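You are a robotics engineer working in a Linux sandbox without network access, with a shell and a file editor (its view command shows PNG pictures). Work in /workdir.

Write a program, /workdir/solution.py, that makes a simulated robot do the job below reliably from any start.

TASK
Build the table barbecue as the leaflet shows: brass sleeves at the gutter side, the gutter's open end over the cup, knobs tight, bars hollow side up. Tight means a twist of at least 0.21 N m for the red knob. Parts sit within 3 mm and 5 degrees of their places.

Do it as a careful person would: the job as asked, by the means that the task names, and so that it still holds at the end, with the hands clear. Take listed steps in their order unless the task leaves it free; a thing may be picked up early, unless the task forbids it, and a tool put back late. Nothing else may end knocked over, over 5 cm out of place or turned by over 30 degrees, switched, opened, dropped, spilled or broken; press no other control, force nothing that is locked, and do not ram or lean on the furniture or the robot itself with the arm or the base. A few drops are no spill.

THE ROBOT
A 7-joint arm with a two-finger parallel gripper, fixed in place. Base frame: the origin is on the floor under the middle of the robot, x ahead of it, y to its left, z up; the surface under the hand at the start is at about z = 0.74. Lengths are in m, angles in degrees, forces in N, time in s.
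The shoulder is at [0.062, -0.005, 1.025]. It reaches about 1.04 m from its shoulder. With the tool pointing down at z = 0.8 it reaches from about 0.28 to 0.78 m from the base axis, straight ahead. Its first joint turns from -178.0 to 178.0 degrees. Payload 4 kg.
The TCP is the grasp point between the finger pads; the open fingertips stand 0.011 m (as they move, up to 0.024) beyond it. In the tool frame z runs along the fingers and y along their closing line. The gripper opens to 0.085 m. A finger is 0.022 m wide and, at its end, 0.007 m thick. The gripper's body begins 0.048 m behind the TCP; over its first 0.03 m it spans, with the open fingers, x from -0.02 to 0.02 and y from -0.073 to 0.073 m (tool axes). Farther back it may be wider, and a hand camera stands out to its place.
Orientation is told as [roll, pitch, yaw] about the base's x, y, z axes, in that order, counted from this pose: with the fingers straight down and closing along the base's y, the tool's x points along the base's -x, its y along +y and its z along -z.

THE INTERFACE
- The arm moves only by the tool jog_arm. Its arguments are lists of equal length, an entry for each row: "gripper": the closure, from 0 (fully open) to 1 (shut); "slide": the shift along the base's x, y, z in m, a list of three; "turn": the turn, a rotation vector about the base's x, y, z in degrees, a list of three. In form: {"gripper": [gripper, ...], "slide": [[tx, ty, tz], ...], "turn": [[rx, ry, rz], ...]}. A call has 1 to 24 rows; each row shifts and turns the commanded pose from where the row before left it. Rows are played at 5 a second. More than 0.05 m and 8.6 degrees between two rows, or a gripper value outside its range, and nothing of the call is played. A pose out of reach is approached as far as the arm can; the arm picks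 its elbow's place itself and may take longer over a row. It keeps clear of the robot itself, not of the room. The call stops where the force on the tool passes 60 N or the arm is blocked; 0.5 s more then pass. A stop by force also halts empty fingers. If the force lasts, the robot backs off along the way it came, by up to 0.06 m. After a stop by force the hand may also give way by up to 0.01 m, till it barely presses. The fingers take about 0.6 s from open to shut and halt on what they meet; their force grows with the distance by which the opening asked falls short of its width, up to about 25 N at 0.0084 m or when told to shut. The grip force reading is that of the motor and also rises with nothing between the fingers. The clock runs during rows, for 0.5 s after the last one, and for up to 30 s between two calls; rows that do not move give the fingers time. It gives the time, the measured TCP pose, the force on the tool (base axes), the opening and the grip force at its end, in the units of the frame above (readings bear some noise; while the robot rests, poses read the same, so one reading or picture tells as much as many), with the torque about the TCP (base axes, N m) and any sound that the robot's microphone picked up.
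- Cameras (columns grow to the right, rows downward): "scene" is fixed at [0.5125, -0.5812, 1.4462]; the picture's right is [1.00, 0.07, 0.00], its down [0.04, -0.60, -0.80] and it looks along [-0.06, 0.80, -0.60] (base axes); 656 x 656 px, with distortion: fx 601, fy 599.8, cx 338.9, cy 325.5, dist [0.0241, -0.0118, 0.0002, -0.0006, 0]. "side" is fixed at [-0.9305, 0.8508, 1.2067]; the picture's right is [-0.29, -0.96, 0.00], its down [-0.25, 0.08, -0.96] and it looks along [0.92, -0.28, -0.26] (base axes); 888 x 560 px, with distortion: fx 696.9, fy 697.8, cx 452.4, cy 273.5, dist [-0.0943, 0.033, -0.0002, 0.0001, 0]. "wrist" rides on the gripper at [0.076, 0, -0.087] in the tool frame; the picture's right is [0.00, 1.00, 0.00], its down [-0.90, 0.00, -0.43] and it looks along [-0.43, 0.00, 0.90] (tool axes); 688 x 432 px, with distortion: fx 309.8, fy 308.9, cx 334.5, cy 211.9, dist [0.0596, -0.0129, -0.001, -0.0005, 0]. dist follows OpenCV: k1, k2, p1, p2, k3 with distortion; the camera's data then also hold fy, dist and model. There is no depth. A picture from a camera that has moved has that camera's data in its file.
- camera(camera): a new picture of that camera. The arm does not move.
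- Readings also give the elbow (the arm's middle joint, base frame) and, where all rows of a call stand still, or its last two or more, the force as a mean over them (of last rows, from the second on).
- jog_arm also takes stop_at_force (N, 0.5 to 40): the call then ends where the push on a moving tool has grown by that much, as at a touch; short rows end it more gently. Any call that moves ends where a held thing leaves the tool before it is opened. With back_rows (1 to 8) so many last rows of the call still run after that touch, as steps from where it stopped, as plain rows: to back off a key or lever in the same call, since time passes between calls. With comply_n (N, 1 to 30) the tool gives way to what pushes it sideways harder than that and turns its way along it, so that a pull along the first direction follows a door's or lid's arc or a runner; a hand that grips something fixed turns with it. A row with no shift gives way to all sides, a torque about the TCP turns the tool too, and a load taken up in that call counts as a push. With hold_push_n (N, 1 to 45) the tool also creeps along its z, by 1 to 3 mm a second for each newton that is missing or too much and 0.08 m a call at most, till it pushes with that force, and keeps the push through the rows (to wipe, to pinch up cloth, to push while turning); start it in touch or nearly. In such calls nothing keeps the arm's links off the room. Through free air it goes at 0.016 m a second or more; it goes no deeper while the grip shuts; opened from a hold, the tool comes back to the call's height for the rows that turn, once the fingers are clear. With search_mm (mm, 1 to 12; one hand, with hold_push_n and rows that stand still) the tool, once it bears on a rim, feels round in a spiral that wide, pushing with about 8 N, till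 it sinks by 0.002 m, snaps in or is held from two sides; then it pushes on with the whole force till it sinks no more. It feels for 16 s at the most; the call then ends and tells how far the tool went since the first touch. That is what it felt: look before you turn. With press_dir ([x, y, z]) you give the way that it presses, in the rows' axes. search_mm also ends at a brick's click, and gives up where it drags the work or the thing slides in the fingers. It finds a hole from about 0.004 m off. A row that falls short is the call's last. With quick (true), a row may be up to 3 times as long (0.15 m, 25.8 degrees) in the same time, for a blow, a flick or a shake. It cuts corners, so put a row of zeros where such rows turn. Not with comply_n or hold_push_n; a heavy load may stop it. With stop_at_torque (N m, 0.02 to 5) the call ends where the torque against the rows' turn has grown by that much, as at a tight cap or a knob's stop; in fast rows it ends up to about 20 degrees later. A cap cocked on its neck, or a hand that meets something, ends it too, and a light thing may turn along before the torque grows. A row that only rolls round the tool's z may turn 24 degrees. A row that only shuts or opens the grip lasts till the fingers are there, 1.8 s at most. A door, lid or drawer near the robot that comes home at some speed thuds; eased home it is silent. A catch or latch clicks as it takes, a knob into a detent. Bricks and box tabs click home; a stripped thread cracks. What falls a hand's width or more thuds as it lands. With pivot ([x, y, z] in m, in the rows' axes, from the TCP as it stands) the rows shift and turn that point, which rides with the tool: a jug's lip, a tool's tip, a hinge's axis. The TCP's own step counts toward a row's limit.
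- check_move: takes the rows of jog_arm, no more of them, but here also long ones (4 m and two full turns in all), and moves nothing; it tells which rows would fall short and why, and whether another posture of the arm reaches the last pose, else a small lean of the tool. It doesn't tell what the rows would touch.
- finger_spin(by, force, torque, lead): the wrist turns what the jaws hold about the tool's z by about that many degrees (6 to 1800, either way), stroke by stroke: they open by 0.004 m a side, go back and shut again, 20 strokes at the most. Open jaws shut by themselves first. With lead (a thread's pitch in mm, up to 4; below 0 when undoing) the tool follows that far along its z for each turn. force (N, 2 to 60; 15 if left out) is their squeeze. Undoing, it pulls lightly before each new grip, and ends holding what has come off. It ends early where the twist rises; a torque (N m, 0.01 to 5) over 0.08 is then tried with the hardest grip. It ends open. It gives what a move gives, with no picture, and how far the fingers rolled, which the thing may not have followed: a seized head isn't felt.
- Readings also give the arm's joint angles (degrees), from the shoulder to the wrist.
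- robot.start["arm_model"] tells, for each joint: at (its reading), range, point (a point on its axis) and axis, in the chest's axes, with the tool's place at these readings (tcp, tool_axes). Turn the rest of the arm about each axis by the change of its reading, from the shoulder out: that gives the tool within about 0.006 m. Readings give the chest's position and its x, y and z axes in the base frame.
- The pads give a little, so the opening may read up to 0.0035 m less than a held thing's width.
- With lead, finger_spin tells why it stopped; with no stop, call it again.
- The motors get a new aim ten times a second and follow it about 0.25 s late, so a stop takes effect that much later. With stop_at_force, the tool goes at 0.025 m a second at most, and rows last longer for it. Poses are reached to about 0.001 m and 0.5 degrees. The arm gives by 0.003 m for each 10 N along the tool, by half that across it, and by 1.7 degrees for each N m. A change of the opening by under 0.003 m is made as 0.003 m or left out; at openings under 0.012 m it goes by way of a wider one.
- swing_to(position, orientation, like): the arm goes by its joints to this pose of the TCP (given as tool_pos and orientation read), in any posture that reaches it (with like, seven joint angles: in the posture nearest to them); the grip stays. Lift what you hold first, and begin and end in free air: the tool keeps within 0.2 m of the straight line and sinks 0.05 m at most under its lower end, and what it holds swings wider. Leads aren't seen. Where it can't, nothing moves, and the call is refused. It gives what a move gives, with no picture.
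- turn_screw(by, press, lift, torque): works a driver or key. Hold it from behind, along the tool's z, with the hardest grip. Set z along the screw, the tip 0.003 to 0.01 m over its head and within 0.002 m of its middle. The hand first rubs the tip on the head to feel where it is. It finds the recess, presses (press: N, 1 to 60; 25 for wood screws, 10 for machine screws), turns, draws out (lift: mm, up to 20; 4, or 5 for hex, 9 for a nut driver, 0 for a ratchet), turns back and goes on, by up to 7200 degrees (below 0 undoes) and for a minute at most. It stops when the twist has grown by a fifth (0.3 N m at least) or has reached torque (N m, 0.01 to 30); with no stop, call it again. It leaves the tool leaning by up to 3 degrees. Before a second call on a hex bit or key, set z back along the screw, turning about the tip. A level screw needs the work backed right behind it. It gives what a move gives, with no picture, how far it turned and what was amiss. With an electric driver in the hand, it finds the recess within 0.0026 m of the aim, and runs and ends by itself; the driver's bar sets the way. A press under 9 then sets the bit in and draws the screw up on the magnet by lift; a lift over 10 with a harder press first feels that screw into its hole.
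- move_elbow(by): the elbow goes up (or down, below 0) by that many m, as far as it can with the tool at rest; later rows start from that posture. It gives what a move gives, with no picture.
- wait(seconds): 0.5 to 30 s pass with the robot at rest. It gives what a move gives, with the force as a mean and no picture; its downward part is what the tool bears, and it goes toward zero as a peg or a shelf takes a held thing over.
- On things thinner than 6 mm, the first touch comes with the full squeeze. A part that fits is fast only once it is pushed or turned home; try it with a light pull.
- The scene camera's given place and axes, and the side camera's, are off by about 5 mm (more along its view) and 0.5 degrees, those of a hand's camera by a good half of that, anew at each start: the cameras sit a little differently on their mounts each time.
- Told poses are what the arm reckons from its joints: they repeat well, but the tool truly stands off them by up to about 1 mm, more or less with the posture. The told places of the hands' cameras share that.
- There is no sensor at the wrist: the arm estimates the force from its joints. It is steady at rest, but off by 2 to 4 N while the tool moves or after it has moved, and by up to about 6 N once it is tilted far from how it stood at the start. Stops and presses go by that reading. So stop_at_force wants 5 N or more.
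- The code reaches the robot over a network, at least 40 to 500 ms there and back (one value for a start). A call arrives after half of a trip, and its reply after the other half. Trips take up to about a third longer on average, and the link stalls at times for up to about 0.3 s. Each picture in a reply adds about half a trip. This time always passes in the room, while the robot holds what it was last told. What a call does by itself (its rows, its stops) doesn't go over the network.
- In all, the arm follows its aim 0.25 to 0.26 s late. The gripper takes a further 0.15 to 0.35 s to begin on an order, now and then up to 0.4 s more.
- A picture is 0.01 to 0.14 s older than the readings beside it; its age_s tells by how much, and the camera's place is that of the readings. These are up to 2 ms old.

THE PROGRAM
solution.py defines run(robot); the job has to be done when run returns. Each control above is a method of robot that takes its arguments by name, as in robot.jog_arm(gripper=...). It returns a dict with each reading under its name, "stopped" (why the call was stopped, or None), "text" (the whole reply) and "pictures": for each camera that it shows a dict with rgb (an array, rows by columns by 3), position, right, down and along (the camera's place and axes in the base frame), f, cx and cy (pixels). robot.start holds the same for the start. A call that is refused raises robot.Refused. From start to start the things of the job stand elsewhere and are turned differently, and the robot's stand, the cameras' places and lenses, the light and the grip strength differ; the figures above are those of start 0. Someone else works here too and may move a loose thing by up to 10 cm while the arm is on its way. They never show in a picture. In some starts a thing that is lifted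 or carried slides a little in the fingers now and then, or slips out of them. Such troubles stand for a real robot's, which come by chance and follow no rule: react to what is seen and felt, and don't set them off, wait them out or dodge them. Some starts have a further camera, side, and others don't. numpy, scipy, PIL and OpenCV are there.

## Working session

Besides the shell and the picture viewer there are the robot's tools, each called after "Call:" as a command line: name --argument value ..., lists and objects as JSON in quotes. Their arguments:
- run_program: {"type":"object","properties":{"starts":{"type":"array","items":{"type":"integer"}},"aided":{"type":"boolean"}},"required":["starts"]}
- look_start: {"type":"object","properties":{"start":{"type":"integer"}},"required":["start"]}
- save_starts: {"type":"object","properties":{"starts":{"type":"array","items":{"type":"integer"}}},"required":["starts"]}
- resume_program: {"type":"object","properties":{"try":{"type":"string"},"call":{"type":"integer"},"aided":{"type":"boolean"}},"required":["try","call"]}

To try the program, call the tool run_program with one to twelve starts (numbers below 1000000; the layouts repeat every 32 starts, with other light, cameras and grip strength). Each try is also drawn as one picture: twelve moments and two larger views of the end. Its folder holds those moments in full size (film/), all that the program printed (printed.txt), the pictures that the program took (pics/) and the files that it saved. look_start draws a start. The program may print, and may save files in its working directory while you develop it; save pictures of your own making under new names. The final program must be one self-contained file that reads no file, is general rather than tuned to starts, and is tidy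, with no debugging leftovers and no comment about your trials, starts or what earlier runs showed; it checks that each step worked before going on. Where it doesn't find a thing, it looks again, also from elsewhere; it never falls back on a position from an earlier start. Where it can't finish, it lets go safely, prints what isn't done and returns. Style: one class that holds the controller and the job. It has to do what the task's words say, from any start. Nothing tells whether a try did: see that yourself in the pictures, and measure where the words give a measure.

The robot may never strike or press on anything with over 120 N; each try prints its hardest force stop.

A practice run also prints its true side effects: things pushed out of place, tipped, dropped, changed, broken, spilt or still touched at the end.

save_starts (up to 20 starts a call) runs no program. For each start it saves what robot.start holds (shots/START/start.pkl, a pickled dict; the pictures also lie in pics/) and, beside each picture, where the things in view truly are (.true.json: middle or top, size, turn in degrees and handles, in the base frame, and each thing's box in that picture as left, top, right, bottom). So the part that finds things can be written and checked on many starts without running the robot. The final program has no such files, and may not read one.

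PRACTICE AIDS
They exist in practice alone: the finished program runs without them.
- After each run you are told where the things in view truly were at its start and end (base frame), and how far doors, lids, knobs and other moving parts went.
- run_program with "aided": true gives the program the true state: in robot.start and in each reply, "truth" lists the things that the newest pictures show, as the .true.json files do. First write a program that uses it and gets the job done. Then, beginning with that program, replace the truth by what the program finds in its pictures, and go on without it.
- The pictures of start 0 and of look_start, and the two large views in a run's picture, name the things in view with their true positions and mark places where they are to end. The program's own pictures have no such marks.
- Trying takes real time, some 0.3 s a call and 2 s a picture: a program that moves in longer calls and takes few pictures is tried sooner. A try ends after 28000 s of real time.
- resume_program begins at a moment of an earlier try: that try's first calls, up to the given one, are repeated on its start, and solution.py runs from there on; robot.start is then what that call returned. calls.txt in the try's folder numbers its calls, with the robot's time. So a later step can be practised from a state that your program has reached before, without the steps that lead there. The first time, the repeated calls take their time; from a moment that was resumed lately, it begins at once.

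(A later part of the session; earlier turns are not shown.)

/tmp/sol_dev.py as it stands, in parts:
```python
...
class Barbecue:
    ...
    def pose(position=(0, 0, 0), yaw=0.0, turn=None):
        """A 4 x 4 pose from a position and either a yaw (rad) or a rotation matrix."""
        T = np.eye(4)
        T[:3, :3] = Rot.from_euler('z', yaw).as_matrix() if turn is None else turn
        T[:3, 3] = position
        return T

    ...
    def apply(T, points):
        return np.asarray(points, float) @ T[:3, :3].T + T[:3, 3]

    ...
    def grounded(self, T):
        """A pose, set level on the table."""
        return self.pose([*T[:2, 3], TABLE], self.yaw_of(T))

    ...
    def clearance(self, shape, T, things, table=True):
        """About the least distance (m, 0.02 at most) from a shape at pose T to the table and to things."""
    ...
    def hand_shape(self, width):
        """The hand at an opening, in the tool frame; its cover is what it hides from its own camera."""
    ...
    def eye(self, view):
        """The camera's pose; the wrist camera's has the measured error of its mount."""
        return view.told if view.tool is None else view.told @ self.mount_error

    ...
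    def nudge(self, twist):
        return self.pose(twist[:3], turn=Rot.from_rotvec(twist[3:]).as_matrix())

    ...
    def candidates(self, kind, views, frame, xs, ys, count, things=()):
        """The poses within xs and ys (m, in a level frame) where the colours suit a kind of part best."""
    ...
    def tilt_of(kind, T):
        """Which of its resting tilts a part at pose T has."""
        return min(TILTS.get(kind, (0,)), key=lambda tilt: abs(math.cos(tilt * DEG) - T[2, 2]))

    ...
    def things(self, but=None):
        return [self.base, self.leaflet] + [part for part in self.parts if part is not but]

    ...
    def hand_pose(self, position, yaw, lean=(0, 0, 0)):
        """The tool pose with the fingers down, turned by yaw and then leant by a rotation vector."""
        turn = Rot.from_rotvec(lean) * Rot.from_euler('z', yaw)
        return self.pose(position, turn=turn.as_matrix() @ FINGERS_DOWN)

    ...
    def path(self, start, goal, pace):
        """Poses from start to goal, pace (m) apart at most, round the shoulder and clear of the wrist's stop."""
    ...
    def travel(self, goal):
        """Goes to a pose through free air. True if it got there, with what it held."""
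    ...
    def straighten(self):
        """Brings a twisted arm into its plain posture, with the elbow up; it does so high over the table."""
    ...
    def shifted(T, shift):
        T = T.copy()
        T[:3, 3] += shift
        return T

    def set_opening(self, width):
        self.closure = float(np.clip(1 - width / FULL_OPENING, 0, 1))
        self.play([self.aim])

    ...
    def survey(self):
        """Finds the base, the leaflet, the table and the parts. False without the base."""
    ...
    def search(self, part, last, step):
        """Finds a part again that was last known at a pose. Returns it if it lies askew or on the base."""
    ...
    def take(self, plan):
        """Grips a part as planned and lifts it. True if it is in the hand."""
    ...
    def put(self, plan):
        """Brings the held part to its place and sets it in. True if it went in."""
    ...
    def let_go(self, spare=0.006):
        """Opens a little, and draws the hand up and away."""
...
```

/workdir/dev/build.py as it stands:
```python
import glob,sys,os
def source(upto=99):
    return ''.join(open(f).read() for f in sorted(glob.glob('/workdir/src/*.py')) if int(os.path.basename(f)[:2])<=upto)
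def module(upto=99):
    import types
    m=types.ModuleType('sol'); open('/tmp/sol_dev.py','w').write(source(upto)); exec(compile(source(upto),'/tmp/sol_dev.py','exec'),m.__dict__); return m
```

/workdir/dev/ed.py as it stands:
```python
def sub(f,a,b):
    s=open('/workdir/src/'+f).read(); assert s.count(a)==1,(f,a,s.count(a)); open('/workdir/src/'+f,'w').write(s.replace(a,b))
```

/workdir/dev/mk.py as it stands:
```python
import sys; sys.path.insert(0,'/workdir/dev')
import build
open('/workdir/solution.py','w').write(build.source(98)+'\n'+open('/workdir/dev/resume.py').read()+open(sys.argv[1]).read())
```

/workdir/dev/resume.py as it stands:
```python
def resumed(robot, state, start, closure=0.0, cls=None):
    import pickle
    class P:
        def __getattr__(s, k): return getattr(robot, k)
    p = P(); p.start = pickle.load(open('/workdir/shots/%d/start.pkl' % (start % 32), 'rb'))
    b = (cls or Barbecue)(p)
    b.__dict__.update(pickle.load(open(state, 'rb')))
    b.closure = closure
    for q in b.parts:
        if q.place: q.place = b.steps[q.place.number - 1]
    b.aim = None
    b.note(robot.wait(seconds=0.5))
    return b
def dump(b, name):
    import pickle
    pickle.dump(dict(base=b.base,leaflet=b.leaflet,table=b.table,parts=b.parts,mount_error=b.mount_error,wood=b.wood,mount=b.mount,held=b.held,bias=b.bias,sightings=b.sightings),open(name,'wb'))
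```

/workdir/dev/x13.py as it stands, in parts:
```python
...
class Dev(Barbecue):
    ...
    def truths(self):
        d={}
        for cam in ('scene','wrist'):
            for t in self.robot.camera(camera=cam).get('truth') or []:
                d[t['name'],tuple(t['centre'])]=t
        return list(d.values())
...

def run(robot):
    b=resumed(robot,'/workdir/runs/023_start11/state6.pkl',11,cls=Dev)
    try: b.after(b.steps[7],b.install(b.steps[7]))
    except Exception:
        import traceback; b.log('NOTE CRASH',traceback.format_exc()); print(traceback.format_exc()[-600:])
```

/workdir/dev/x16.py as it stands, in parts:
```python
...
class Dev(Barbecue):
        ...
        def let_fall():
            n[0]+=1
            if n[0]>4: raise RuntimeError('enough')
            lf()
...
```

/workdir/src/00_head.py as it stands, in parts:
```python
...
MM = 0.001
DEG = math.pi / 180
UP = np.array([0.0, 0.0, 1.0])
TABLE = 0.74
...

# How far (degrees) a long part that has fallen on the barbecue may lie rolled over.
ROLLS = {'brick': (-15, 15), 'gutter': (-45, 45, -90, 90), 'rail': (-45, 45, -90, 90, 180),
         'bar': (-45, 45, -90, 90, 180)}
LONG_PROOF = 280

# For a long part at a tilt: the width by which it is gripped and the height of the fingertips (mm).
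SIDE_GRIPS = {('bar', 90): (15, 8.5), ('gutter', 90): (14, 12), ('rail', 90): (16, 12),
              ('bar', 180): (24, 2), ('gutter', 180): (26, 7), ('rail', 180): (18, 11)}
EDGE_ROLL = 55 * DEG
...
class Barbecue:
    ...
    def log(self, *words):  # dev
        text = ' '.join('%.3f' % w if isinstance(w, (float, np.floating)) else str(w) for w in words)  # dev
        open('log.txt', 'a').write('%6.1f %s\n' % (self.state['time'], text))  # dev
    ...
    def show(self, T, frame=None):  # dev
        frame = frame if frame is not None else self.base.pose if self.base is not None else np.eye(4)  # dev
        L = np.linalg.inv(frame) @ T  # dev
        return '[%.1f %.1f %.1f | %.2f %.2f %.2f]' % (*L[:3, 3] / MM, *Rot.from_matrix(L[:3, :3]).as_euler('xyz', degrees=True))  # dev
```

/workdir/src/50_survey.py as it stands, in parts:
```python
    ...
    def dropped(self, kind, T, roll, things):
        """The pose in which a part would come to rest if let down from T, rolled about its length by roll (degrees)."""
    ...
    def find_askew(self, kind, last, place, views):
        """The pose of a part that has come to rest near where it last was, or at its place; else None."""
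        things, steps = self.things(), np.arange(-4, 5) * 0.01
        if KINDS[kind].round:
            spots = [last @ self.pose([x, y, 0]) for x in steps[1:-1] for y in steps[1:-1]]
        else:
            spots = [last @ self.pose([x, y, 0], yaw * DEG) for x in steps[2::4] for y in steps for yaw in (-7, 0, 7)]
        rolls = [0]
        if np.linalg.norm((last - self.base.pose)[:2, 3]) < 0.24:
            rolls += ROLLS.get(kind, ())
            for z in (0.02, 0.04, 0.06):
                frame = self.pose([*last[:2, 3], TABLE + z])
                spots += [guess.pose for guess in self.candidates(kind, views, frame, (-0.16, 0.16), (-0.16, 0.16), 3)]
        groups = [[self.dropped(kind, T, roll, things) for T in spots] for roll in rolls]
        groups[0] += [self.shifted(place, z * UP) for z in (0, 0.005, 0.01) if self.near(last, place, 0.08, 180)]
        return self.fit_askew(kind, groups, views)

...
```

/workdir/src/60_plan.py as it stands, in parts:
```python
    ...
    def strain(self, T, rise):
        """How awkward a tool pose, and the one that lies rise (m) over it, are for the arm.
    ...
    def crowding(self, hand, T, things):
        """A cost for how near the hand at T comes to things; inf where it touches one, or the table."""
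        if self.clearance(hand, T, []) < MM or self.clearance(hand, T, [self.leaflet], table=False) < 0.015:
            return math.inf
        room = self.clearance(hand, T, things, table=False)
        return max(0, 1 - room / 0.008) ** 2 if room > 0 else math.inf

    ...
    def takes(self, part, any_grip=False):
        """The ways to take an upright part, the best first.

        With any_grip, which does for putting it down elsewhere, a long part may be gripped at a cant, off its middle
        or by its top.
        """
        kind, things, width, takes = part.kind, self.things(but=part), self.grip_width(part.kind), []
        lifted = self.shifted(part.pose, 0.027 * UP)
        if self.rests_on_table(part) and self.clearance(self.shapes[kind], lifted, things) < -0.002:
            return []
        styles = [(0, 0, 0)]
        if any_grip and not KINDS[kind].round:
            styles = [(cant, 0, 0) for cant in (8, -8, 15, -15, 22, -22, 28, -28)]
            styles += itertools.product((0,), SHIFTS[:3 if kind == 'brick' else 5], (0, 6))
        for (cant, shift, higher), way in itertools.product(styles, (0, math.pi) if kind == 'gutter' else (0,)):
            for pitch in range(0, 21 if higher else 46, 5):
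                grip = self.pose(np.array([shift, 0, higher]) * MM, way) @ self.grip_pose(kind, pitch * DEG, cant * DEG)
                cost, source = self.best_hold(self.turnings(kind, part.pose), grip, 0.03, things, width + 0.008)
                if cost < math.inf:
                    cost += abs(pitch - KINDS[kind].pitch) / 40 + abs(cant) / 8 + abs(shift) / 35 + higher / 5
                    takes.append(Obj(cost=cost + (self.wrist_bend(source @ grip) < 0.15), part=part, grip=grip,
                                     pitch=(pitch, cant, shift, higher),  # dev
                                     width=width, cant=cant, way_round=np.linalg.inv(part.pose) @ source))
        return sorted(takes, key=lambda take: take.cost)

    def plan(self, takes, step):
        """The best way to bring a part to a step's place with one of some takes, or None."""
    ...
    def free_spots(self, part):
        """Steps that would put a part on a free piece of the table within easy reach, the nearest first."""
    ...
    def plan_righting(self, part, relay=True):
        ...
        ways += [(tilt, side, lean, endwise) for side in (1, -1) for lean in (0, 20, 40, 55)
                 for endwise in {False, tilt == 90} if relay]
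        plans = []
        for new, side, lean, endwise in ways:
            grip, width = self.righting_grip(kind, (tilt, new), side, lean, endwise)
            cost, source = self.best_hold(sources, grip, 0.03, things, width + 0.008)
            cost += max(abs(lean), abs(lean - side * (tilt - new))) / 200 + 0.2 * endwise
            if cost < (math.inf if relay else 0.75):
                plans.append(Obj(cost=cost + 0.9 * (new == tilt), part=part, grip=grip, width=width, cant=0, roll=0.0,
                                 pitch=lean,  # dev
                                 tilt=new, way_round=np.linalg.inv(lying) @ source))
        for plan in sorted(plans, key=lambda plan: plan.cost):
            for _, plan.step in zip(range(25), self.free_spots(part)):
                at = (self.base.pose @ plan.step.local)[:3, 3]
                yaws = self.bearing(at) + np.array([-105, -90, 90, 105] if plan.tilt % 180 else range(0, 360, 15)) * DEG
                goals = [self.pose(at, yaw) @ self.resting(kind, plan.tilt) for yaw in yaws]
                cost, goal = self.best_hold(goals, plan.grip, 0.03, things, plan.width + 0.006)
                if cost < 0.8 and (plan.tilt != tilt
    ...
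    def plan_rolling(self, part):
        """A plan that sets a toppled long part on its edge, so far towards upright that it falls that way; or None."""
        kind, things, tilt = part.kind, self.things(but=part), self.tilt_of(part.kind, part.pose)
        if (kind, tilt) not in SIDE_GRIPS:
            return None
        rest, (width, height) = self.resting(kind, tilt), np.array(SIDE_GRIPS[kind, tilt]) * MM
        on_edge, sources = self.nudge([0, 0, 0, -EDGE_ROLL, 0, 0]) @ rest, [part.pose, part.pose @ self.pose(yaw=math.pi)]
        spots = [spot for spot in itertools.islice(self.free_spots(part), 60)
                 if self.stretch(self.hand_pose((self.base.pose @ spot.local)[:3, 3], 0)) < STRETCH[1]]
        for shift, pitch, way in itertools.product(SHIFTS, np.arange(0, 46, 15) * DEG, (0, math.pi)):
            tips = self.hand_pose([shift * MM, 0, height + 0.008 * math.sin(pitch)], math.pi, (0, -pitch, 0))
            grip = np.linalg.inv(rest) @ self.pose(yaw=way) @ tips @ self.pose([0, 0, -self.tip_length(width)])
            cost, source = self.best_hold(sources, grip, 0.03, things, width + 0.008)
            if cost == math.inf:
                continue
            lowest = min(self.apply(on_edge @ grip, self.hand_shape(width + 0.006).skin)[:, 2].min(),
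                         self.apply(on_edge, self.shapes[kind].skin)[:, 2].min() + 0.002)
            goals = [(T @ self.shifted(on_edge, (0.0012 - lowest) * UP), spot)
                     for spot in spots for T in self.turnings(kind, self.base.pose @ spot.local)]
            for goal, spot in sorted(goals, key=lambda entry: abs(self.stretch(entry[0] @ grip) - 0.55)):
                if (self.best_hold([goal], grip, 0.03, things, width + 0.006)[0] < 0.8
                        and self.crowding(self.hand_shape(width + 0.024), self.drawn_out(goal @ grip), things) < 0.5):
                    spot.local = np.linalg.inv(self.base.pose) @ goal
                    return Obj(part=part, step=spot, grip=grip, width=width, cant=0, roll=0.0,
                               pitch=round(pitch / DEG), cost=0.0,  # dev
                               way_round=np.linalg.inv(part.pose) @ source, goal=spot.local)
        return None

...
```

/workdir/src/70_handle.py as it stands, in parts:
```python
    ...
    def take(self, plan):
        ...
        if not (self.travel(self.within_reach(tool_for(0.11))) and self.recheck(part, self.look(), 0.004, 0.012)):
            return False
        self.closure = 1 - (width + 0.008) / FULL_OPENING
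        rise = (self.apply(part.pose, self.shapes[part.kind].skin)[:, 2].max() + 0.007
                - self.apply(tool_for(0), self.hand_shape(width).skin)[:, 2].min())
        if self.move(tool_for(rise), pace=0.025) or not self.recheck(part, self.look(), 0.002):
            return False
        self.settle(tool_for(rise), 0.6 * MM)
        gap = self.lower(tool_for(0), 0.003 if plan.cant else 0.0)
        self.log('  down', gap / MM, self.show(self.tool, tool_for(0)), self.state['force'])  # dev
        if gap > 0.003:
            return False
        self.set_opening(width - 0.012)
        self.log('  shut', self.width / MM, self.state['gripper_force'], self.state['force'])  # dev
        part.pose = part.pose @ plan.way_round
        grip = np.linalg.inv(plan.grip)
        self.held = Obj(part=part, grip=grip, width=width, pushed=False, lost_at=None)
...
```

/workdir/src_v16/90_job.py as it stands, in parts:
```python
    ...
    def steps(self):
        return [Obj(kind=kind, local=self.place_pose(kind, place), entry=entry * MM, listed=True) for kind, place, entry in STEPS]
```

Call:
resume_program --try "032_start13" --call 306 --aided true

```text
start 13: the program ran to its end; ended at 586 s after 79 calls; force stops 0; side effects: none; picture: runs/035_start13/film.png
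truly, at the start (base frame, m): firebrick middle [0.612, 0.131, 0.751], turned 44.0 degrees; firebrick middle [0.667, 0.057, 0.751], turned 50.0 degrees; fat cup middle [0.878, 0.391, 0.757], turned 39.0 degrees; fat gutter middle [0.405, 0.329, 0.75], turned -48.0 degrees; notched rail middle [0.776, 0.076, 0.748], turned 44.0 degrees; short brass sleeve middle [0.274, 0.363, 0.751], turned 138.0 degrees; short brass sleeve middle [0.379, 0.259, 0.751], turned 91.0 degrees; notched rail middle [0.842, 0.0, 0.748], turned 35.0 degrees; long black sleeve middle [0.534, 0.142, 0.756], turned -82.0 degrees; long black sleeve middle [0.483, 0.093, 0.756], turned -165.0 degrees; grill bar middle [0.299, 0.462, 0.751], turned -44.0 degrees; grill bar middle [0.305, 0.536, 0.751], turned -49.0 degrees; grill bar middle [0.238, 0.548, 0.751], turned -47.0 degrees; grill bar middle [0.193, 0.568, 0.751], turned -46.0 degrees; grill bar middle [0.159, 0.648, 0.751], turned -39.0 degrees; grill bar middle [0.112, 0.753, 0.751], turned -49.0 degrees
truly, at the end (base frame, m): firebrick middle [0.595, 0.454, 0.775], turned -45.0 degrees; firebrick middle [0.536, 0.395, 0.775], turned -45.0 degrees; fat cup middle [0.575, 0.246, 0.766], turned 55.0 degrees; fat gutter middle [0.484, 0.343, 0.8], turned -45.0 degrees; notched rail middle [0.623, 0.481, 0.83], turned -45.0 degrees; short brass sleeve middle [0.413, 0.464, 0.801], turned -150.0 degrees; short brass sleeve middle [0.605, 0.272, 0.801], turned 144.0 degrees; notched rail middle [0.842, 0.0, 0.748], turned 35.0 degrees; long black sleeve middle [0.527, 0.577, 0.806], turned -98.0 degrees; long black sleeve middle [0.718, 0.386, 0.806], turned 165.0 degrees; grill bar middle [0.299, 0.462, 0.751], turned -44.0 degrees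; grill bar middle [0.305, 0.536, 0.751], turned -49.0 degrees; grill bar middle [0.238, 0.548, 0.751], turned -47.0 degrees; grill bar middle [0.193, 0.568, 0.751], turned -46.0 degrees; grill bar middle [0.159, 0.648, 0.751], turned -39.0 degrees; grill bar middle [0.112, 0.753, 0.751], turned -49.0 degrees
```

```bash
cd /workdir; grep -v "  askew" runs/035_start13/log.txt | cut -c1-170
```

```text
 450.8 NOTE follow 0.656 [0.1 -0.0 -0.0 | 0.00 0.00 0.10]
 450.8 NOTE found askew [104.7 39.7 57.5 | 93.18 -0.76 17.11]
 450.8 rescan {}
 450.8 STEP rail [314.6 -144.0 8.0 | 35.00 0.00 60.00] pitch 0 roll 0 cost 0.000 from [104.7 39.7 57.5 | 93.18 -0.76 17.11]
 485.8   recheck 0.863 233 [-0.4 -0.0 -0.1 | -0.00 -0.09 0.00] 5.931
 487.9   recheck 0.855 181 [0.1 0.0 0.4 | 0.00 0.01 -0.00] 0.000
 492.9   down -0.855 [0.0 -0.2 0.9 | 0.11 0.26 0.28] [-1.1, -1.0, 0.2]
 494.1   shut 16.300 38.800 [-0.5, -1.6, 0.4]
 496.2   lifted None 16.100 [2.0, -2.9, -2.6] [0.23, 0.26, 0.0]
 501.2   held 0.799 147 [-0.1 -0.1 0.7 | -0.08 0.11 -0.33] px 1.729 5.137
 505.7   held 0.834 147 [-0.1 -0.1 0.7 | -0.12 0.07 -0.32] px 1.740 7.168
 509.1   over [-0.1 3.1 5.2 | 0.20 0.02 -0.33] [-1.9, -1.6, -2.3]
 510.2   set -2.507 [-0.1 -1.2 -2.3 | 0.10 -0.07 -0.27] [-0.9, -0.6, -2.7] None
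 538.4 rescan {}
 538.4 STEP rail [0.0 80.0 82.9 | 6.00 0.00 -0.00] pitch (10, 0, 0, 0) roll 6 cost 3.092 from [314.9 -144.2 0.0 | 0.00 -0.00 59.58]
 552.2   recheck 0.791 374 [-0.0 -0.3 0.0 | 0.00 0.00 -0.06] 48.714
 554.4   recheck 0.821 248 [-0.1 -0.4 0.0 | 0.00 -0.00 0.01] 0.000
 559.6   down -0.111 [-0.2 0.1 0.1 | 0.15 0.20 -0.30] [0.1, -0.5, -0.2]
 560.9   shut 18.000 39.200 [-0.6, -1.1, 0.0]
 561.9   lifted None 18.000 [-2.6, -0.7, -2.8] [-0.02, -0.35, 0.01]
 572.5   held 0.833 196 [0.3 -0.8 0.1 | 0.08 -0.18 -0.21] px 2.255 32.747
 572.5   base 0.680 616 [0.1 -0.1 -0.8 | 0.00 0.01 0.02]
 576.4   held 0.841 196 [0.3 -0.8 0.1 | 0.10 -0.10 -0.19] px 2.302 35.503
 576.4   base 0.693 563 [0.3 -0.1 -0.1 | -0.00 0.01 0.04]
 580.0   over [-0.5 3.3 29.8 | 0.01 0.23 -0.06] [-0.4, 0.5, -2.6]
 582.0   set 1.737 [-0.8 1.8 10.9 | 0.21 0.16 0.18] [1.2, 0.8, -1.1] None
 586.0   base 0.790 861 [-0.5 0.6 0.0 | -0.00 0.00 0.02]
 586.0   placed 0.696 463 [-0.0 0.4 -0.2 | 1.60 0.20 0.14] 45.664
 586.0 DONE 8 True [ 50.  63.  33.  20. -20.  93. -83.]
```

```bash
cd /workdir; python - <<'E'
s=open('dev/x13.py').read()
s=s[:s.index('def run(robot)')]+'''class Flip(Dev):
    wrong=False
    def resting(self,kind,tilt):
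        return super().resting(kind,-tilt if self.wrong else tilt)
    def once(self,part,step,wrong):
        self.wrong=wrong; plan=self.plan_rolling(part); self.wrong=False
        self.log('NOTE roll',part.kind,wrong,self.show(part.pose),plan and plan.pitch)
        if not plan: return part
        self.straighten()
        if self.take(plan) and self.put(plan):
            part.pose=self.base.pose@plan.step.local; self.let_fall()
        else:
            self.log('FAILED',self.width/MM); last=self.tool@self.held.grip if self.held else part.pose; self.let_go(); part.pose=last
        at=part.pose; old=[p for p in self.parts if p is not part]
        self.search(part,self.grounded(part.pose),step)
        B=np.linalg.inv(self.base.pose)
        self.log('NOTE truth',[(self.apply(B,t['centre'])/MM).round().astype(int).tolist()+[t['tilt']] for t in self.truths() if self.NAMES.get(t['name'])==part.kind and np.linalg.norm(at[:2,3]-t['centre'][:2])<.06])
        new=[p for p in self.parts if p.kind==part.kind and not any(p is o for o in old)]
        return new[0] if new else None
    def build(self):
        if not self.survey(): return
        SIDE_GRIPS.update({('rail',0):(18,4),('bar',0):(24,10),('gutter',0):(26,7)})
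        for kind,k in (('gutter',3),('rail',8),('bar',14)):
            part=min((p for p in self.parts if p.kind==kind),key=lambda p:np.linalg.norm(p.pose[:3,3]-self.shoulder))
            for _ in range(3):
                if part and self.tilt_of(kind,part.pose)!=180: part=self.once(part,self.steps[k],True)
            for _ in range(4):
                if part and self.tilt_of(kind,part.pose): part=self.once(part,self.steps[k],False)
            self.log('NOTE result',kind,part and self.show(part.pose))
def run(robot):
    b=Flip(robot)
    try: b.build()
    except Exception:
        import traceback; b.log('NOTE CRASH',traceback.format_exc()); print(traceback.format_exc()[-600:])
'''
open('dev/x17.py','w').write(s)
E
python dev/mk.py dev/x17.py
```

```text
(no output)
```

Call:
run_program --starts '[13,17]' --aided true

```text
start 13: the program ran to its end; ended at 914 s after 413 calls; force stops 0; side effects: none; picture: runs/036_start13/film.png
truly, at the start (base frame, m): firebrick middle [0.612, 0.131, 0.751], turned 44.0 degrees; firebrick middle [0.667, 0.057, 0.751], turned 50.0 degrees; fat cup middle [0.878, 0.391, 0.757], turned 39.0 degrees; fat gutter middle [0.405, 0.329, 0.75], turned -48.0 degrees; notched rail middle [0.776, 0.076, 0.748], turned 44.0 degrees; short brass sleeve middle [0.274, 0.363, 0.751], turned 138.0 degrees; short brass sleeve middle [0.379, 0.259, 0.751], turned 91.0 degrees; notched rail middle [0.842, 0.0, 0.748], turned 35.0 degrees; long black sleeve middle [0.534, 0.142, 0.756], turned -82.0 degrees; long black sleeve middle [0.483, 0.093, 0.756], turned -165.0 degrees; grill bar middle [0.299, 0.462, 0.751], turned -44.0 degrees; grill bar middle [0.305, 0.536, 0.751], turned -49.0 degrees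; grill bar middle [0.238, 0.548, 0.751], turned -47.0 degrees; grill bar middle [0.193, 0.568, 0.751], turned -46.0 degrees; grill bar middle [0.159, 0.648, 0.751], turned -39.0 degrees; grill bar middle [0.112, 0.753, 0.751], turned -49.0 degrees
truly, at the end (base frame, m): firebrick middle [0.612, 0.131, 0.751], turned 44.0 degrees; firebrick middle [0.667, 0.057, 0.751], turned 50.0 degrees; fat cup middle [0.878, 0.391, 0.757], turned 39.0 degrees; fat gutter middle [0.386, 0.397, 0.75], turned 107.0 degrees; notched rail middle [0.781, 0.069, 0.748], turned -135.0 degrees; short brass sleeve middle [0.274, 0.363, 0.751], turned 138.0 degrees; short brass sleeve middle [0.335, 0.252, 0.751], turned -106.0 degrees; notched rail middle [0.842, 0.0, 0.748], turned 35.0 degrees; long black sleeve middle [0.534, 0.142, 0.756], turned -82.0 degrees; long black sleeve middle [0.483, 0.093, 0.756], turned -165.0 degrees; grill bar middle [0.087, 0.656, 0.751], turned -45.0 degrees; grill bar middle [0.305, 0.536, 0.751], turned -49.0 degrees; grill bar middle [0.238, 0.548, 0.751], turned -47.0 degrees; grill bar middle [0.193, 0.568, 0.751], turned -46.0 degrees; grill bar middle [0.159, 0.648, 0.751], turned -39.0 degrees; grill bar middle [0.112, 0.753, 0.751], turned -49.0 degrees

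start 17: the program ran to its end; ended at 727 s after 288 calls; force stops 0; side effects: none; picture: runs/036_start17/film.png
truly, at the start (base frame, m): firebrick middle [0.654, 0.11, 0.751], turned 51.0 degrees; firebrick middle [0.701, 0.028, 0.751], turned 48.0 degrees; fat cup middle [0.818, 0.149, 0.757], turned 147.0 degrees; fat gutter middle [0.436, 0.28, 0.75], turned -40.0 degrees; notched rail middle [0.788, 0.016, 0.748], turned 43.0 degrees; short brass sleeve middle [0.297, 0.324, 0.751], turned -35.0 degrees; short brass sleeve middle [0.376, 0.234, 0.751], turned -12.0 degrees; notched rail middle [0.864, -0.06, 0.748], turned 72.0 degrees; long black sleeve middle [0.586, 0.154, 0.756], turned -66.0 degrees; long black sleeve middle [0.539, 0.108, 0.756], turned -60.0 degrees; grill bar middle [0.323, 0.414, 0.751], turned -43.0 degrees; grill bar middle [0.293, 0.462, 0.751], turned -43.0 degrees; grill bar middle [0.264, 0.497, 0.751], turned -44.0 degrees; grill bar middle [0.228, 0.532, 0.751], turned -46.0 degrees; grill bar middle [0.175, 0.565, 0.751], turned -45.0 degrees; grill bar middle [0.125, 0.655, 0.751], turned -57.0 degrees
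truly, at the end (base frame, m): firebrick middle [0.654, 0.11, 0.751], turned 51.0 degrees; firebrick middle [0.701, 0.028, 0.751], turned 48.0 degrees; fat cup middle [0.818, 0.149, 0.757], turned 147.0 degrees; fat gutter middle [0.341, 0.66, 0.75], turned -45.0 degrees; notched rail middle [0.788, 0.016, 0.748], turned 43.0 degrees; short brass sleeve middle [0.297, 0.324, 0.751], turned -35.0 degrees; short brass sleeve middle [0.375, 0.234, 0.751], turned -12.0 degrees; notched rail middle [0.864, -0.06, 0.748], turned 72.0 degrees; long black sleeve middle [0.586, 0.154, 0.756], turned -66.0 degrees; long black sleeve middle [0.539, 0.108, 0.756], turned -60.0 degrees; grill bar middle [0.385, 0.357, 0.751], turned -151.0 degrees; grill bar middle [0.293, 0.462, 0.751], turned -43.0 degrees; grill bar middle [0.264, 0.497, 0.751], turned -44.0 degrees; grill bar middle [0.228, 0.532, 0.751], turned -46.0 degrees; grill bar middle [0.175, 0.565, 0.751], turned -45.0 degrees; grill bar middle [0.125, 0.655, 0.751], turned -57.0 degrees
```

```bash
cd /workdir; grep -h "NOTE\|FAILED\|fallen" runs/036_start1*/log.txt | cut -c1-170
```

```text
   5.2 NOTE straightened [-22.  36. -55.  80.  29.  78. 147.] [  7.  12.  -2.  88.   0.  80. 120.] None
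  39.9     fallen gutter ['0.73 0.00', '0.73 0.00', '0.39 0.00', '0.59 0.00']
  39.9     fallen bar ['0.78 0.00', '0.78 0.00', '0.53 0.00', '0.34 0.00']
  39.9     fallen bar ['0.75 0.00', '0.75 0.00', '0.54 0.00', '0.28 0.00']
  39.9     fallen bar ['0.51 0.00', '0.90 0.00', '0.38 0.00', '0.35 0.00']
  39.9     fallen bar ['0.29 0.00', '0.30 0.00', '0.30 0.00', '0.27 0.00']
  39.9     fallen bar ['0.71 0.00', '0.71 0.00', '0.30 0.00', '0.37 0.00']
  39.9 NOTE roll gutter True [-46.9 -180.6 -0.0 | 0.00 0.00 -3.26] 30
 133.8 NOTE straightened [ 52.  52. -48. 129. -78. -94. -53.] [ 49.  12.  -4.  88.   1.  80. -53.] None
 143.6 NOTE follow 0.728 [-0.2 0.2 -0.0 | -0.00 0.00 -0.01]
 143.6 NOTE truth [[-51, -144, 10, 0]]
 143.6 NOTE roll gutter True [-51.3 -145.0 -0.0 | -0.00 0.00 177.31] 30
 212.3 NOTE travel stopped in row 19: the held thing left the tool; the command [ -1.  40. -36. 113. -30.  20.  50.]
 212.3 FAILED 14.400
 226.6 NOTE follow 0.747 [-0.5 0.0 -0.0 | 0.00 0.00 -0.08]
 226.6     fallen gutter ['0.27 0.00', '0.32 0.00', '0.33 0.00', '0.48 0.00']
 226.6     fallen knob ['0.42 0.00', '0.60 0.00', '0.44 0.00', '0.25 0.00', '0.21 0.00']
 226.6     fallen gutter ['0.47 0.00', '0.38 0.00', '0.25 0.00', '0.46 0.00']
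 226.6     fallen gutter ['0.38 0.00', '0.38 0.00', '0.26 0.00', '0.46 0.00']
 226.6     fallen gutter ['0.14 0.00', '0.14 0.00', '0.15 0.00', '0.19 0.00']
 226.6     fallen gutter ['0.14 0.00', '0.15 0.00', '0.14 0.00', '0.17 0.00']
 226.6     fallen gutter ['0.08 0.00', '0.09 0.00', '0.11 0.00', '0.08 0.00']
 226.6     fallen gutter ['0.10 0.00', '0.10 0.00', '0.10 0.00', '0.13 0.00']
 226.6     fallen gutter ['0.08 0.00', '0.10 0.00', '0.10 0.00', '0.15 0.00']
 226.6 NOTE truth []
 226.6 NOTE roll gutter True [-130.4 -171.2 -0.0 | 0.00 -0.00 143.06] 30
 280.5 FAILED 84.700
 292.5     fallen gutter ['0.25 0.00', '0.30 0.00', '0.30 0.00', '0.37 0.00']
 292.5     fallen bar ['0.76 0.00', '0.76 0.00', '0.39 0.00', '0.37 0.00']
 292.5     fallen brass sleeve ['0.02 0.00', '0.05 0.00', '0.15 0.00']
 292.5     fallen knob ['0.61 0.00', '0.62 0.00', '0.40 0.00', '0.30 0.01', '0.24 0.00']
 292.5     fallen gutter ['0.33 0.00', '0.33 0.00', '0.21 0.00', '0.46 0.00']
 292.5     fallen gutter ['0.34 0.00', '0.33 0.00', '0.34 0.00', '0.47 0.00']
 292.5     fallen gutter ['0.14 0.00', '0.14 0.00', '0.14 0.00', '0.20 0.00']
 292.5     fallen gutter ['0.09 0.00', '0.10 0.00', '0.12 0.00', '0.15 0.00']
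 292.5     fallen knob ['0.60 0.00', '0.60 0.00', '0.42 0.00', '0.30 0.01', '0.24 0.00']
 343.6     fallen bar ['0.79 0.00', '0.79 0.00', '0.73 0.00', '0.27 0.00']
 343.6     fallen bar ['0.78 0.00', '0.78 0.00', '0.43 0.00', '0.42 0.00']
 343.6     fallen bar ['0.78 0.00', '0.78 0.00', '0.48 0.00', '0.33 0.00']
 343.6     fallen bar ['0.75 0.00', '0.75 0.00', '0.42 0.00', '0.44 0.00']
 343.6     fallen bar ['0.66 0.00', '0.66 0.00', '0.40 0.00', '0.27 0.00']
 343.6     fallen bar ['0.67 0.00', '0.67 0.00', '0.45 0.00', '0.37 0.00']
 343.6     fallen gutter ['0.37 0.00', '0.37 0.00', '0.44 0.00', '0.62 0.00']
 343.6     fallen gutter ['0.08 0.00', '0.08 0.00', '0.15 0.00', '0.09 0.00']
 343.6     fallen gutter ['0.14 0.00', '0.13 0.00', '0.16 0.00', '0.15 0.00']
 343.6     fallen gutter ['0.14 0.00', '0.15 0.00', '0.19 0.00', '0.16 0.00']
 343.6     fallen gutter ['0.10 0.00', '0.10 0.00', '0.08 0.00', '0.14 0.00']
 343.6     fallen gutter ['0.11 0.00', '0.12 0.00', '0.13 0.00', '0.15 0.00']
 343.6 NOTE truth [[-127, -169, 23, 173]]
 343.6 NOTE roll gutter False [-130.7 -173.1 20.0 | -180.00 -0.00 142.96] 30
 379.7 FAILED 34.100
 392.4     fallen gutter ['0.25 0.00', '0.29 0.00', '0.31 0.00', '0.49 0.00']
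 392.4     fallen bar ['0.76 0.00', '0.76 0.00', '0.39 0.00', '0.36 0.00']
 392.4     fallen knob ['0.61 0.00', '0.61 0.00', '0.44 0.00', '0.27 0.01', '0.25 0.00']
 392.4     fallen gutter ['0.48 0.00', '0.33 0.00', '0.31 0.00', '0.48 0.00']
 392.4     fallen gutter ['0.33 0.00', '0.33 0.00', '0.31 0.00', '0.43 0.00']
 392.4     fallen gutter ['0.14 0.00', '0.16 0.00', '0.13 0.00', '0.20 0.00']
 392.4     fallen gutter ['0.10 0.00', '0.10 0.00', '0.11 0.00', '0.14 0.00']
 392.4     fallen gutter ['0.10 0.00', '0.10 0.00', '0.09 0.00', '0.12 0.00']
 392.4     fallen gutter ['0.10 0.00', '0.12 0.00', '0.09 0.00', '0.19 0.00']
 392.4     fallen knob ['0.61 0.00', '0.61 0.00', '0.44 0.00', '0.28 0.01', '0.28 0.00']
 392.4 NOTE truth [[-127, -169, 23, 173]]
 392.4 NOTE result gutter [-130.5 -170.5 -0.0 | 0.00 -0.00 142.97]
 392.4 NOTE roll rail True [394.2 -96.7 -0.0 | -0.00 0.00 88.97] 0
 489.7 NOTE truth [[404, -98, 8, 0]]
 489.7 NOTE roll rail True [403.7 -98.8 -0.0 | -0.00 -0.00 89.19] 0
 567.9 NOTE truth [[406, -97, 8, 0]]
 567.9 NOTE roll rail True [405.8 -98.4 0.0 | -0.00 -0.00 89.84] 0
 641.0 NOTE truth [[404, -98, 8, 0]]
 641.0 NOTE result rail [403.1 -98.3 0.0 | -0.00 -0.00 90.31]
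 641.0 NOTE roll bar True [-214.9 -162.0 0.0 | -0.00 0.00 90.59] 45
 726.2     fallen bar ['0.78 0.00', '0.78 0.00', '0.52 0.00', '0.44 0.00']
 726.2 NOTE truth [[-498, -172, 11, 0]]
 726.2 NOTE roll bar True [-498.0 -174.0 0.0 | -0.00 -0.00 85.83] 45
 757.5 NOTE straightened [ 64.  59. -74.  60.  61.  85.  27.] [85. 13. -6. 88.  1. 80. 26.] None
 812.7     fallen bar ['0.79 0.00', '0.79 0.00', '0.52 0.00', '0.42 0.00']
 812.7 NOTE truth [[-502, -175, 11, 0]]
 812.7 NOTE roll bar True [-502.4 -176.0 0.0 | -0.00 -0.00 89.93] 45
 843.6 NOTE straightened [ 68.  51. -53.  61.  43.  76.  34.] [85. 13. -6. 88.  2. 80. 33.] None
 899.6     fallen bar ['0.79 0.00', '0.79 0.00', '0.54 0.00', '0.47 0.00']
 899.6 NOTE truth [[-502, -174, 11, 0]]
 899.6 NOTE result bar [-502.3 -174.5 0.0 | -0.00 -0.00 89.55]
   6.3 NOTE straightened [-33.  24. -76.  83.  24.  91. 139.] [ 14.  13.  -3.  88.   1.  80. 120.] None
  45.9     fallen bar ['0.75 0.00', '0.75 0.00', '0.38 0.00', '0.45 0.00']
  45.9     fallen bar ['0.56 0.00', '0.93 0.00', '0.40 0.00', '0.35 0.00']
  45.9     fallen bar ['0.29 0.00', '0.29 0.00', '0.37 0.00', '0.30 0.00']
  45.9     fallen bar ['0.79 0.00', '0.79 0.00', '0.50 0.00', '0.44 0.00']
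  45.9 NOTE roll gutter True [-39.9 -193.9 -0.0 | -0.00 -0.00 4.68] 15
 139.2 NOTE straightened [ 127.   72.   70.   81.  -22.   28. -137.] [  71.   13.   -6.   88.    1.   80. -121.] None
 151.9 NOTE truth [[-378, 7, 10, 0]]
 151.9 NOTE roll gutter True [-374.9 8.5 0.0 | 0.00 -0.00 -180.00] 15
 232.5 NOTE straightened [ 130.   85.   91.   82.  -60.   40. -112.] [  74.   12.   -0.   88.   -0.   79. -112.] None
 245.9 NOTE truth [[-376, 7, 10, 0]]
 245.9 NOTE roll gutter True [-376.7 8.8 -0.0 | 0.00 -0.00 -179.16] 15
 331.3 NOTE straightened [ 129.   87.   94.   80.  -61.   44. -112.] [  75.   13.   -0.   88.    0.   80. -112.] None
 344.1 NOTE truth [[-376, 7, 10, 0]]
 344.1 NOTE result gutter [-375.9 8.8 0.0 | -0.00 0.00 -0.21]
 344.1 NOTE roll rail True [396.3 -132.1 0.0 | -0.00 -0.00 87.71] None
 344.1 NOTE roll rail True [396.3 -132.1 0.0 | -0.00 -0.00 87.71] None
 344.1 NOTE roll rail True [396.3 -132.1 0.0 | -0.00 -0.00 87.71] None
 344.1 NOTE result rail [396.3 -132.1 0.0 | -0.00 -0.00 87.71]
 344.1 NOTE roll bar True [-214.6 -178.2 -0.0 | 0.00 0.00 91.73] 0
 440.9 NOTE straightened [ 95.  36.  14. 132. 103.  42. -77.] [ 54.  13.  -0.  88.   0.  80. -78.] None
 451.4     fallen bar ['0.35 0.00', '0.36 0.00', '0.85 0.00', '0.40 0.00']
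 451.4 NOTE truth [[-134, -190, 12, 90]]
 451.4 NOTE roll bar True [-128.1 -178.8 12.0 | 90.00 0.00 -29.02] 0
 510.2 FAILED 4.500
 528.6     fallen bar ['0.39 0.00', '0.34 0.00', '0.88 0.00', '0.35 0.00']
 528.6 NOTE truth [[-132, -188, 12, 90]]
 528.6 NOTE roll bar True [-125.9 -176.6 12.0 | 90.00 0.00 -29.77] 0
 577.8 NOTE straightened [ 89.  53.  91.  92. -56.  88.  -9.] [ 41.  13.  -4.  88.   1.  80. -10.] None
 597.2 FAILED 4.800
 615.4     fallen bar ['0.37 0.00', '0.38 0.00', '0.86 0.00', '0.36 0.00']
 615.4 NOTE truth [[-132, -185, 12, 90]]
 615.4 NOTE roll bar False [-125.2 -174.4 12.0 | 90.00 0.00 -32.76] 0
 664.4 NOTE straightened [ 89.  53.  91.  92. -55.  88.  -9.] [ 41.  13.  -4.  88.   1.  80. -10.] None
 689.9 FAILED 4.800
 706.1     fallen bar ['0.77 0.00', '0.77 0.00', '0.47 0.00', '0.40 0.00']
 706.1     fallen bar ['0.77 0.00', '0.77 0.00', '0.47 0.00', '0.41 0.00']
 706.1 NOTE truth [[-131, -176, 11, 0]]
 706.1 NOTE result bar [-131.1 -175.3 -0.0 | 0.00 0.00 163.91]
```

```bash
cd /workdir; awk '$1>=451 && $1<=690' runs/036_start17/log.txt | grep -v "    \|askew" | cut -c1-170; grep -l "STEP bar.*35.00" runs/*/log.txt; ls dev/x*.py
```

```text
 451.4 rescan {}
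 451.4 NOTE truth [[-134, -190, 12, 90]]
 451.4 NOTE roll bar True [-128.1 -178.8 12.0 | 90.00 0.00 -29.02] 0
 496.2   recheck 0.944 538 [-0.0 -0.0 0.1 | -0.00 -0.05 -0.00] 38.671
 498.7   recheck 0.907 451 [0.3 0.0 -0.0 | 0.00 0.05 -0.00] 0.000
 502.4   down -0.494 [-0.3 -0.2 0.5 | 0.10 -0.00 -0.16] [0.4, -0.3, -0.2]
 503.8   shut 11.700 32.800 [0.5, 0.5, 3.2]
 506.1   lifted None 11.700 [-0.2, 0.6, -2.4] [0.03, -0.03, -0.03]
 510.2 FAILED 4.500
 528.6 rescan {}
 528.6 NOTE truth [[-132, -188, 12, 90]]
 528.6 NOTE roll bar True [-125.9 -176.6 12.0 | 90.00 0.00 -29.77] 0
 577.8 NOTE straightened [ 89.  53.  91.  92. -56.  88.  -9.] [ 41.  13.  -4.  88.   1.  80. -10.] None
 581.7   recheck 0.940 538 [-0.2 -0.0 -0.1 | 0.00 -0.06 -0.00] 38.754
 583.7   recheck 0.895 451 [-0.1 0.0 -0.3 | 0.00 0.07 -0.00] 0.000
 590.2   down 0.315 [-0.0 -0.8 -0.3 | -0.00 0.10 -0.19] [-0.3, 0.7, -0.9]
 591.5   shut 11.100 31.600 [2.1, -0.2, 2.4]
 593.9   lifted None 10.800 [-0.1, 0.7, -1.9] [0.05, -0.13, 0.02]
 597.2 FAILED 4.800
 615.4 rescan {}
 615.4 NOTE truth [[-132, -185, 12, 90]]
 615.4 NOTE roll bar False [-125.2 -174.4 12.0 | 90.00 0.00 -32.76] 0
 664.4 NOTE straightened [ 89.  53.  91.  92. -55.  88.  -9.] [ 41.  13.  -4.  88.   1.  80. -10.] None
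 669.0   recheck 0.837 538 [-0.2 0.0 0.2 | 0.00 0.01 -0.00] 40.628
 671.0   recheck 0.861 389 [0.3 0.0 0.2 | 0.00 -0.02 0.00] 0.000
 677.5   down -0.260 [0.3 0.3 0.3 | -0.20 -0.20 -0.31] [0.8, -0.2, 1.5]
 678.8   shut 11.700 32.400 [0.5, -0.7, 3.6]
 680.0   lifted None 11.700 [1.4, -1.4, -4.0] [0.15, 0.1, -0.07]
 689.9 FAILED 4.800
dev/x1.py
dev/x10.py
dev/x11.py
dev/x12.py
dev/x13.py
dev/x14.py
dev/x15.py
dev/x16.py
dev/x17.py
dev/x2.py
dev/x3.py
dev/x4.py
dev/x5.py
dev/x6.py
dev/x7.py
dev/x8.py
dev/x9.py
```

```bash
cd /workdir; cat > /tmp/e3.py <<'E'
import sys; sys.path.insert(0,'/workdir/dev')
from ed import sub
sub('50_survey.py','''        rolls = [0]
        if np.linalg.norm((last - self.base.pose)[:2, 3]) < 0.24:
            rolls += ROLLS.get(kind, ())
            for z in (0.02, 0.04, 0.06):
                frame = self.pose([*last[:2, 3], TABLE + z])
                spots += [guess.pose for guess in self.candidates(kind, views, frame, (-0.16, 0.16), (-0.16, 0.16), 3)]
        groups = [[self.dropped(kind, T, roll, things) for T in spots] for roll in rolls]
''','''        for z in (0, 0.02, 0.04, 0.06):
            frame = self.pose([*last[:2, 3], TABLE + z])
            spots += [guess.pose for guess in self.candidates(kind, views, frame, (-0.16, 0.16), (-0.16, 0.16), 4)]
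        groups = [[self.dropped(kind, T, roll, things) for T in spots] for roll in ROLLS.get(kind, (0,))]
''')
sub('00_head.py','''# How far (degrees) a long part that has fallen on the barbecue may lie rolled over.
ROLLS = {'brick': (-15, 15), 'gutter': (-45, 45, -90, 90), 'rail': (-45, 45, -90, 90, 180),
         'bar': (-45, 45, -90, 90, 180)}
LONG_PROOF = 280
''','''# How far (degrees) a long part that has fallen may lie rolled over, and how many edge samples it takes to believe it.
ROLLS = dict.fromkeys(('gutter', 'rail', 'bar'), (0, -90, 90, 180, -45, 45)) | {'brick': (0, -15, 15)}
LONG_PROOF = 280
''')
sub('00_head.py',"('bar', 90): (15, 8.5)","('bar', 90): (16, 1)")
sub('00_head.py',"('bar', 180): (24, 2)","('bar', 180): (24, 1)")
sub('60_plan.py','''            tips = self.hand_pose([shift * MM, 0, height + 0.008 * math.sin(pitch)], math.pi, (0, -pitch, 0))
''','''            z = max(height + 0.008 * math.sin(pitch), 0.0012 + 0.011 * math.sin(pitch))
            tips = self.hand_pose([shift * MM, 0, z], math.pi, (0, -pitch, 0))
''')
sub('60_plan.py',"width=width, cant=cant, way_round","width=width, deep=cant != 0, way_round")
sub('60_plan.py',"grip=grip, width=width, cant=0, roll=0.0,\n                                 pitch=lean","grip=grip, width=width, deep=False, roll=0.0,\n                                 pitch=lean")
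sub('60_plan.py',"grip=grip, width=width, cant=0, roll=0.0,","grip=grip, width=width, deep=height < 0.002, roll=0.0,")
sub('70_handle.py',"0.003 if plan.cant else 0.0","0.003 * plan.deep")
E
python /tmp/e3.py; python - <<'E'
s=open('/workdir/dev/x13.py').read()
s=s[:s.index('def run(robot)')]+'''class Toss(Dev):
    def truth_near(self,kind,at):
        B=np.linalg.inv(self.base.pose)
        self.log('NOTE truth',[(self.apply(B,t['centre'])/MM).round().astype(int).tolist()+[t['tilt']] for t in self.truths() if self.NAMES.get(t['name'])==kind and np.linalg.norm(at[:2,3]-t['centre'][:2])<.1])
    def again(self,part,last,step):
        old=[p for p in self.parts if p is not part]
        self.search(part,last,step); self.truth_near(part.kind,last)
        new=[p for p in self.parts if p.kind==part.kind and not any(p is o for o in old)]
        self.log('NOTE lies',new and self.show(new[0].pose))
        return new[0] if new else None
    def toss(self,part,step,angle):
        takes=self.takes(part)
        for spot in itertools.islice(self.free_spots(part),40):
            plan=self.plan(takes,spot)
            if not plan: continue
            goal=self.base.pose@plan.goal; things=self.things(but=part)
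            if self.clearance(self.shapes[part.kind],self.shifted(goal,0.02*goal[:3,1]),things,False)<0.015: continue
            for a,z in itertools.product((angle,-angle),(0.04,0.06,0.08)):
                T=self.shifted(goal@self.nudge([0,0,0,a*DEG,0,0]),z*UP)@plan.grip
                if self.strain(T,0.03)<0.8 and self.crowding(self.hand_shape(0.06),T,things)<0.5: break
            else: continue
            self.straighten()
            if not self.take(plan): self.let_go(); return self.again(part,part.pose,step)
            self.travel(T); last=self.tool@self.held.grip
            self.log('NOTE toss',part.kind,a,z,self.show(last))
            self.set_opening(0.07); self.held=None; self.let_go(); self.straighten()
            return self.again(part,last,step)
        return part
    def once(self,part,step):
        plan=self.plan_rolling(part)
        self.log('NOTE roll',part.kind,self.show(part.pose),plan and (plan.pitch,self.show(plan.goal,np.eye(4))))
        if not plan: return None
        self.straighten()
        if self.take(plan) and self.put(plan):
            part.pose=self.base.pose@plan.step.local; self.let_fall()
        else:
            self.log('FAILED',self.width/MM); last=self.tool@self.held.grip if self.held else part.pose; self.let_go(); part.pose=last
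        return self.again(part,self.grounded(part.pose),step)
    def build(self):
        if not self.survey(): return
        rng=np.random.default_rng(int(abs(self.base.pose[0,3])*1e6))
        for kind,k in (('bar',14),('rail',8),('gutter',3),('bar',14)):
            part=min((p for p in self.parts if p.kind==kind and not self.tilt_of(kind,p.pose)),key=lambda p:np.linalg.norm(p.pose[:3,3]-self.shoulder))
            for _ in range(2):
                if part and not self.tilt_of(kind,part.pose): part=self.toss(part,self.steps[k],rng.uniform(75,100))
            for _ in range(3):
                if part and self.tilt_of(kind,part.pose): part=self.once(part,self.steps[k])
            self.log('NOTE result',kind,part and self.show(part.pose))
def run(robot):
    b=Toss(robot)
    try: b.build()
    except Exception:
        import traceback; b.log('NOTE CRASH',traceback.format_exc()); print(traceback.format_exc()[-600:])
'''
open('/workdir/dev/x17.py','w').write(s)
E
python dev/mk.py dev/x17.py; python --version
```

```text
Python 3.13.15
```

Call:
run_program --starts '[13,17]' --aided true

```text
start 13: the program ran to its end; ended at 691 s after 251 calls; force stops 0; side effects: none; picture: runs/037_start13/film.png
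truly, at the start (base frame, m): firebrick middle [0.612, 0.131, 0.751], turned 44.0 degrees; firebrick middle [0.667, 0.057, 0.751], turned 50.0 degrees; fat cup middle [0.878, 0.391, 0.757], turned 39.0 degrees; fat gutter middle [0.405, 0.329, 0.75], turned -48.0 degrees; notched rail middle [0.776, 0.076, 0.748], turned 44.0 degrees; short brass sleeve middle [0.274, 0.363, 0.751], turned 138.0 degrees; short brass sleeve middle [0.379, 0.259, 0.751], turned 91.0 degrees; notched rail middle [0.842, 0.0, 0.748], turned 35.0 degrees; long black sleeve middle [0.534, 0.142, 0.756], turned -82.0 degrees; long black sleeve middle [0.483, 0.093, 0.756], turned -165.0 degrees; grill bar middle [0.299, 0.462, 0.751], turned -44.0 degrees; grill bar middle [0.305, 0.536, 0.751], turned -49.0 degrees; grill bar middle [0.238, 0.548, 0.751], turned -47.0 degrees; grill bar middle [0.193, 0.568, 0.751], turned -46.0 degrees; grill bar middle [0.159, 0.648, 0.751], turned -39.0 degrees; grill bar middle [0.112, 0.753, 0.751], turned -49.0 degrees
truly, at the end (base frame, m): firebrick middle [0.612, 0.131, 0.751], turned 44.0 degrees; firebrick middle [0.667, 0.057, 0.751], turned 50.0 degrees; fat cup middle [0.878, 0.391, 0.757], turned 39.0 degrees; fat gutter middle [0.398, 0.371, 0.75], turned 120.0 degrees; notched rail middle [0.851, 0.095, 0.748], turned 50.0 degrees; short brass sleeve middle [0.274, 0.363, 0.751], turned 138.0 degrees; short brass sleeve middle [0.379, 0.259, 0.751], turned 91.0 degrees; notched rail middle [0.842, 0.0, 0.748], turned 35.0 degrees; long black sleeve middle [0.534, 0.142, 0.756], turned -82.0 degrees; long black sleeve middle [0.483, 0.093, 0.756], turned -165.0 degrees; grill bar middle [0.094, 0.65, 0.751], turned 135.0 degrees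; grill bar middle [0.305, 0.536, 0.751], turned -49.0 degrees; grill bar middle [0.333, 0.747, 0.751], turned -167.0 degrees; grill bar middle [0.193, 0.568, 0.751], turned -46.0 degrees; grill bar middle [0.159, 0.648, 0.751], turned -39.0 degrees; grill bar middle [0.112, 0.753, 0.751], turned -49.0 degrees

start 17: the program ran to its end; ended at 262 s after 76 calls; force stops 0; side effects: none; picture: runs/037_start17/film.png
truly, at the start (base frame, m): firebrick middle [0.654, 0.11, 0.751], turned 51.0 degrees; firebrick middle [0.701, 0.028, 0.751], turned 48.0 degrees; fat cup middle [0.818, 0.149, 0.757], turned 147.0 degrees; fat gutter middle [0.436, 0.28, 0.75], turned -40.0 degrees; notched rail middle [0.788, 0.016, 0.748], turned 43.0 degrees; short brass sleeve middle [0.297, 0.324, 0.751], turned -35.0 degrees; short brass sleeve middle [0.376, 0.234, 0.751], turned -12.0 degrees; notched rail middle [0.864, -0.06, 0.748], turned 72.0 degrees; long black sleeve middle [0.586, 0.154, 0.756], turned -66.0 degrees; long black sleeve middle [0.539, 0.108, 0.756], turned -60.0 degrees; grill bar middle [0.323, 0.414, 0.751], turned -43.0 degrees; grill bar middle [0.293, 0.462, 0.751], turned -43.0 degrees; grill bar middle [0.264, 0.497, 0.751], turned -44.0 degrees; grill bar middle [0.228, 0.532, 0.751], turned -46.0 degrees; grill bar middle [0.175, 0.565, 0.751], turned -45.0 degrees; grill bar middle [0.125, 0.655, 0.751], turned -57.0 degrees
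truly, at the end (base frame, m): firebrick middle [0.654, 0.11, 0.751], turned 51.0 degrees; firebrick middle [0.701, 0.028, 0.751], turned 48.0 degrees; fat cup middle [0.818, 0.149, 0.757], turned 147.0 degrees; fat gutter middle [0.436, 0.28, 0.75], turned -40.0 degrees; notched rail middle [0.953, 0.172, 0.749], turned -20.0 degrees; short brass sleeve middle [0.297, 0.324, 0.751], turned -35.0 degrees; short brass sleeve middle [0.376, 0.234, 0.751], turned -12.0 degrees; notched rail middle [0.864, -0.06, 0.748], turned 72.0 degrees; long black sleeve middle [0.586, 0.154, 0.756], turned -66.0 degrees; long black sleeve middle [0.539, 0.108, 0.756], turned -60.0 degrees; grill bar middle [0.432, 0.688, 0.752], turned 78.0 degrees; grill bar middle [0.293, 0.462, 0.751], turned -43.0 degrees; grill bar middle [0.264, 0.497, 0.751], turned -44.0 degrees; grill bar middle [0.228, 0.532, 0.751], turned -46.0 degrees; grill bar middle [0.175, 0.565, 0.751], turned -45.0 degrees; grill bar middle [0.125, 0.655, 0.751], turned -57.0 degrees
```

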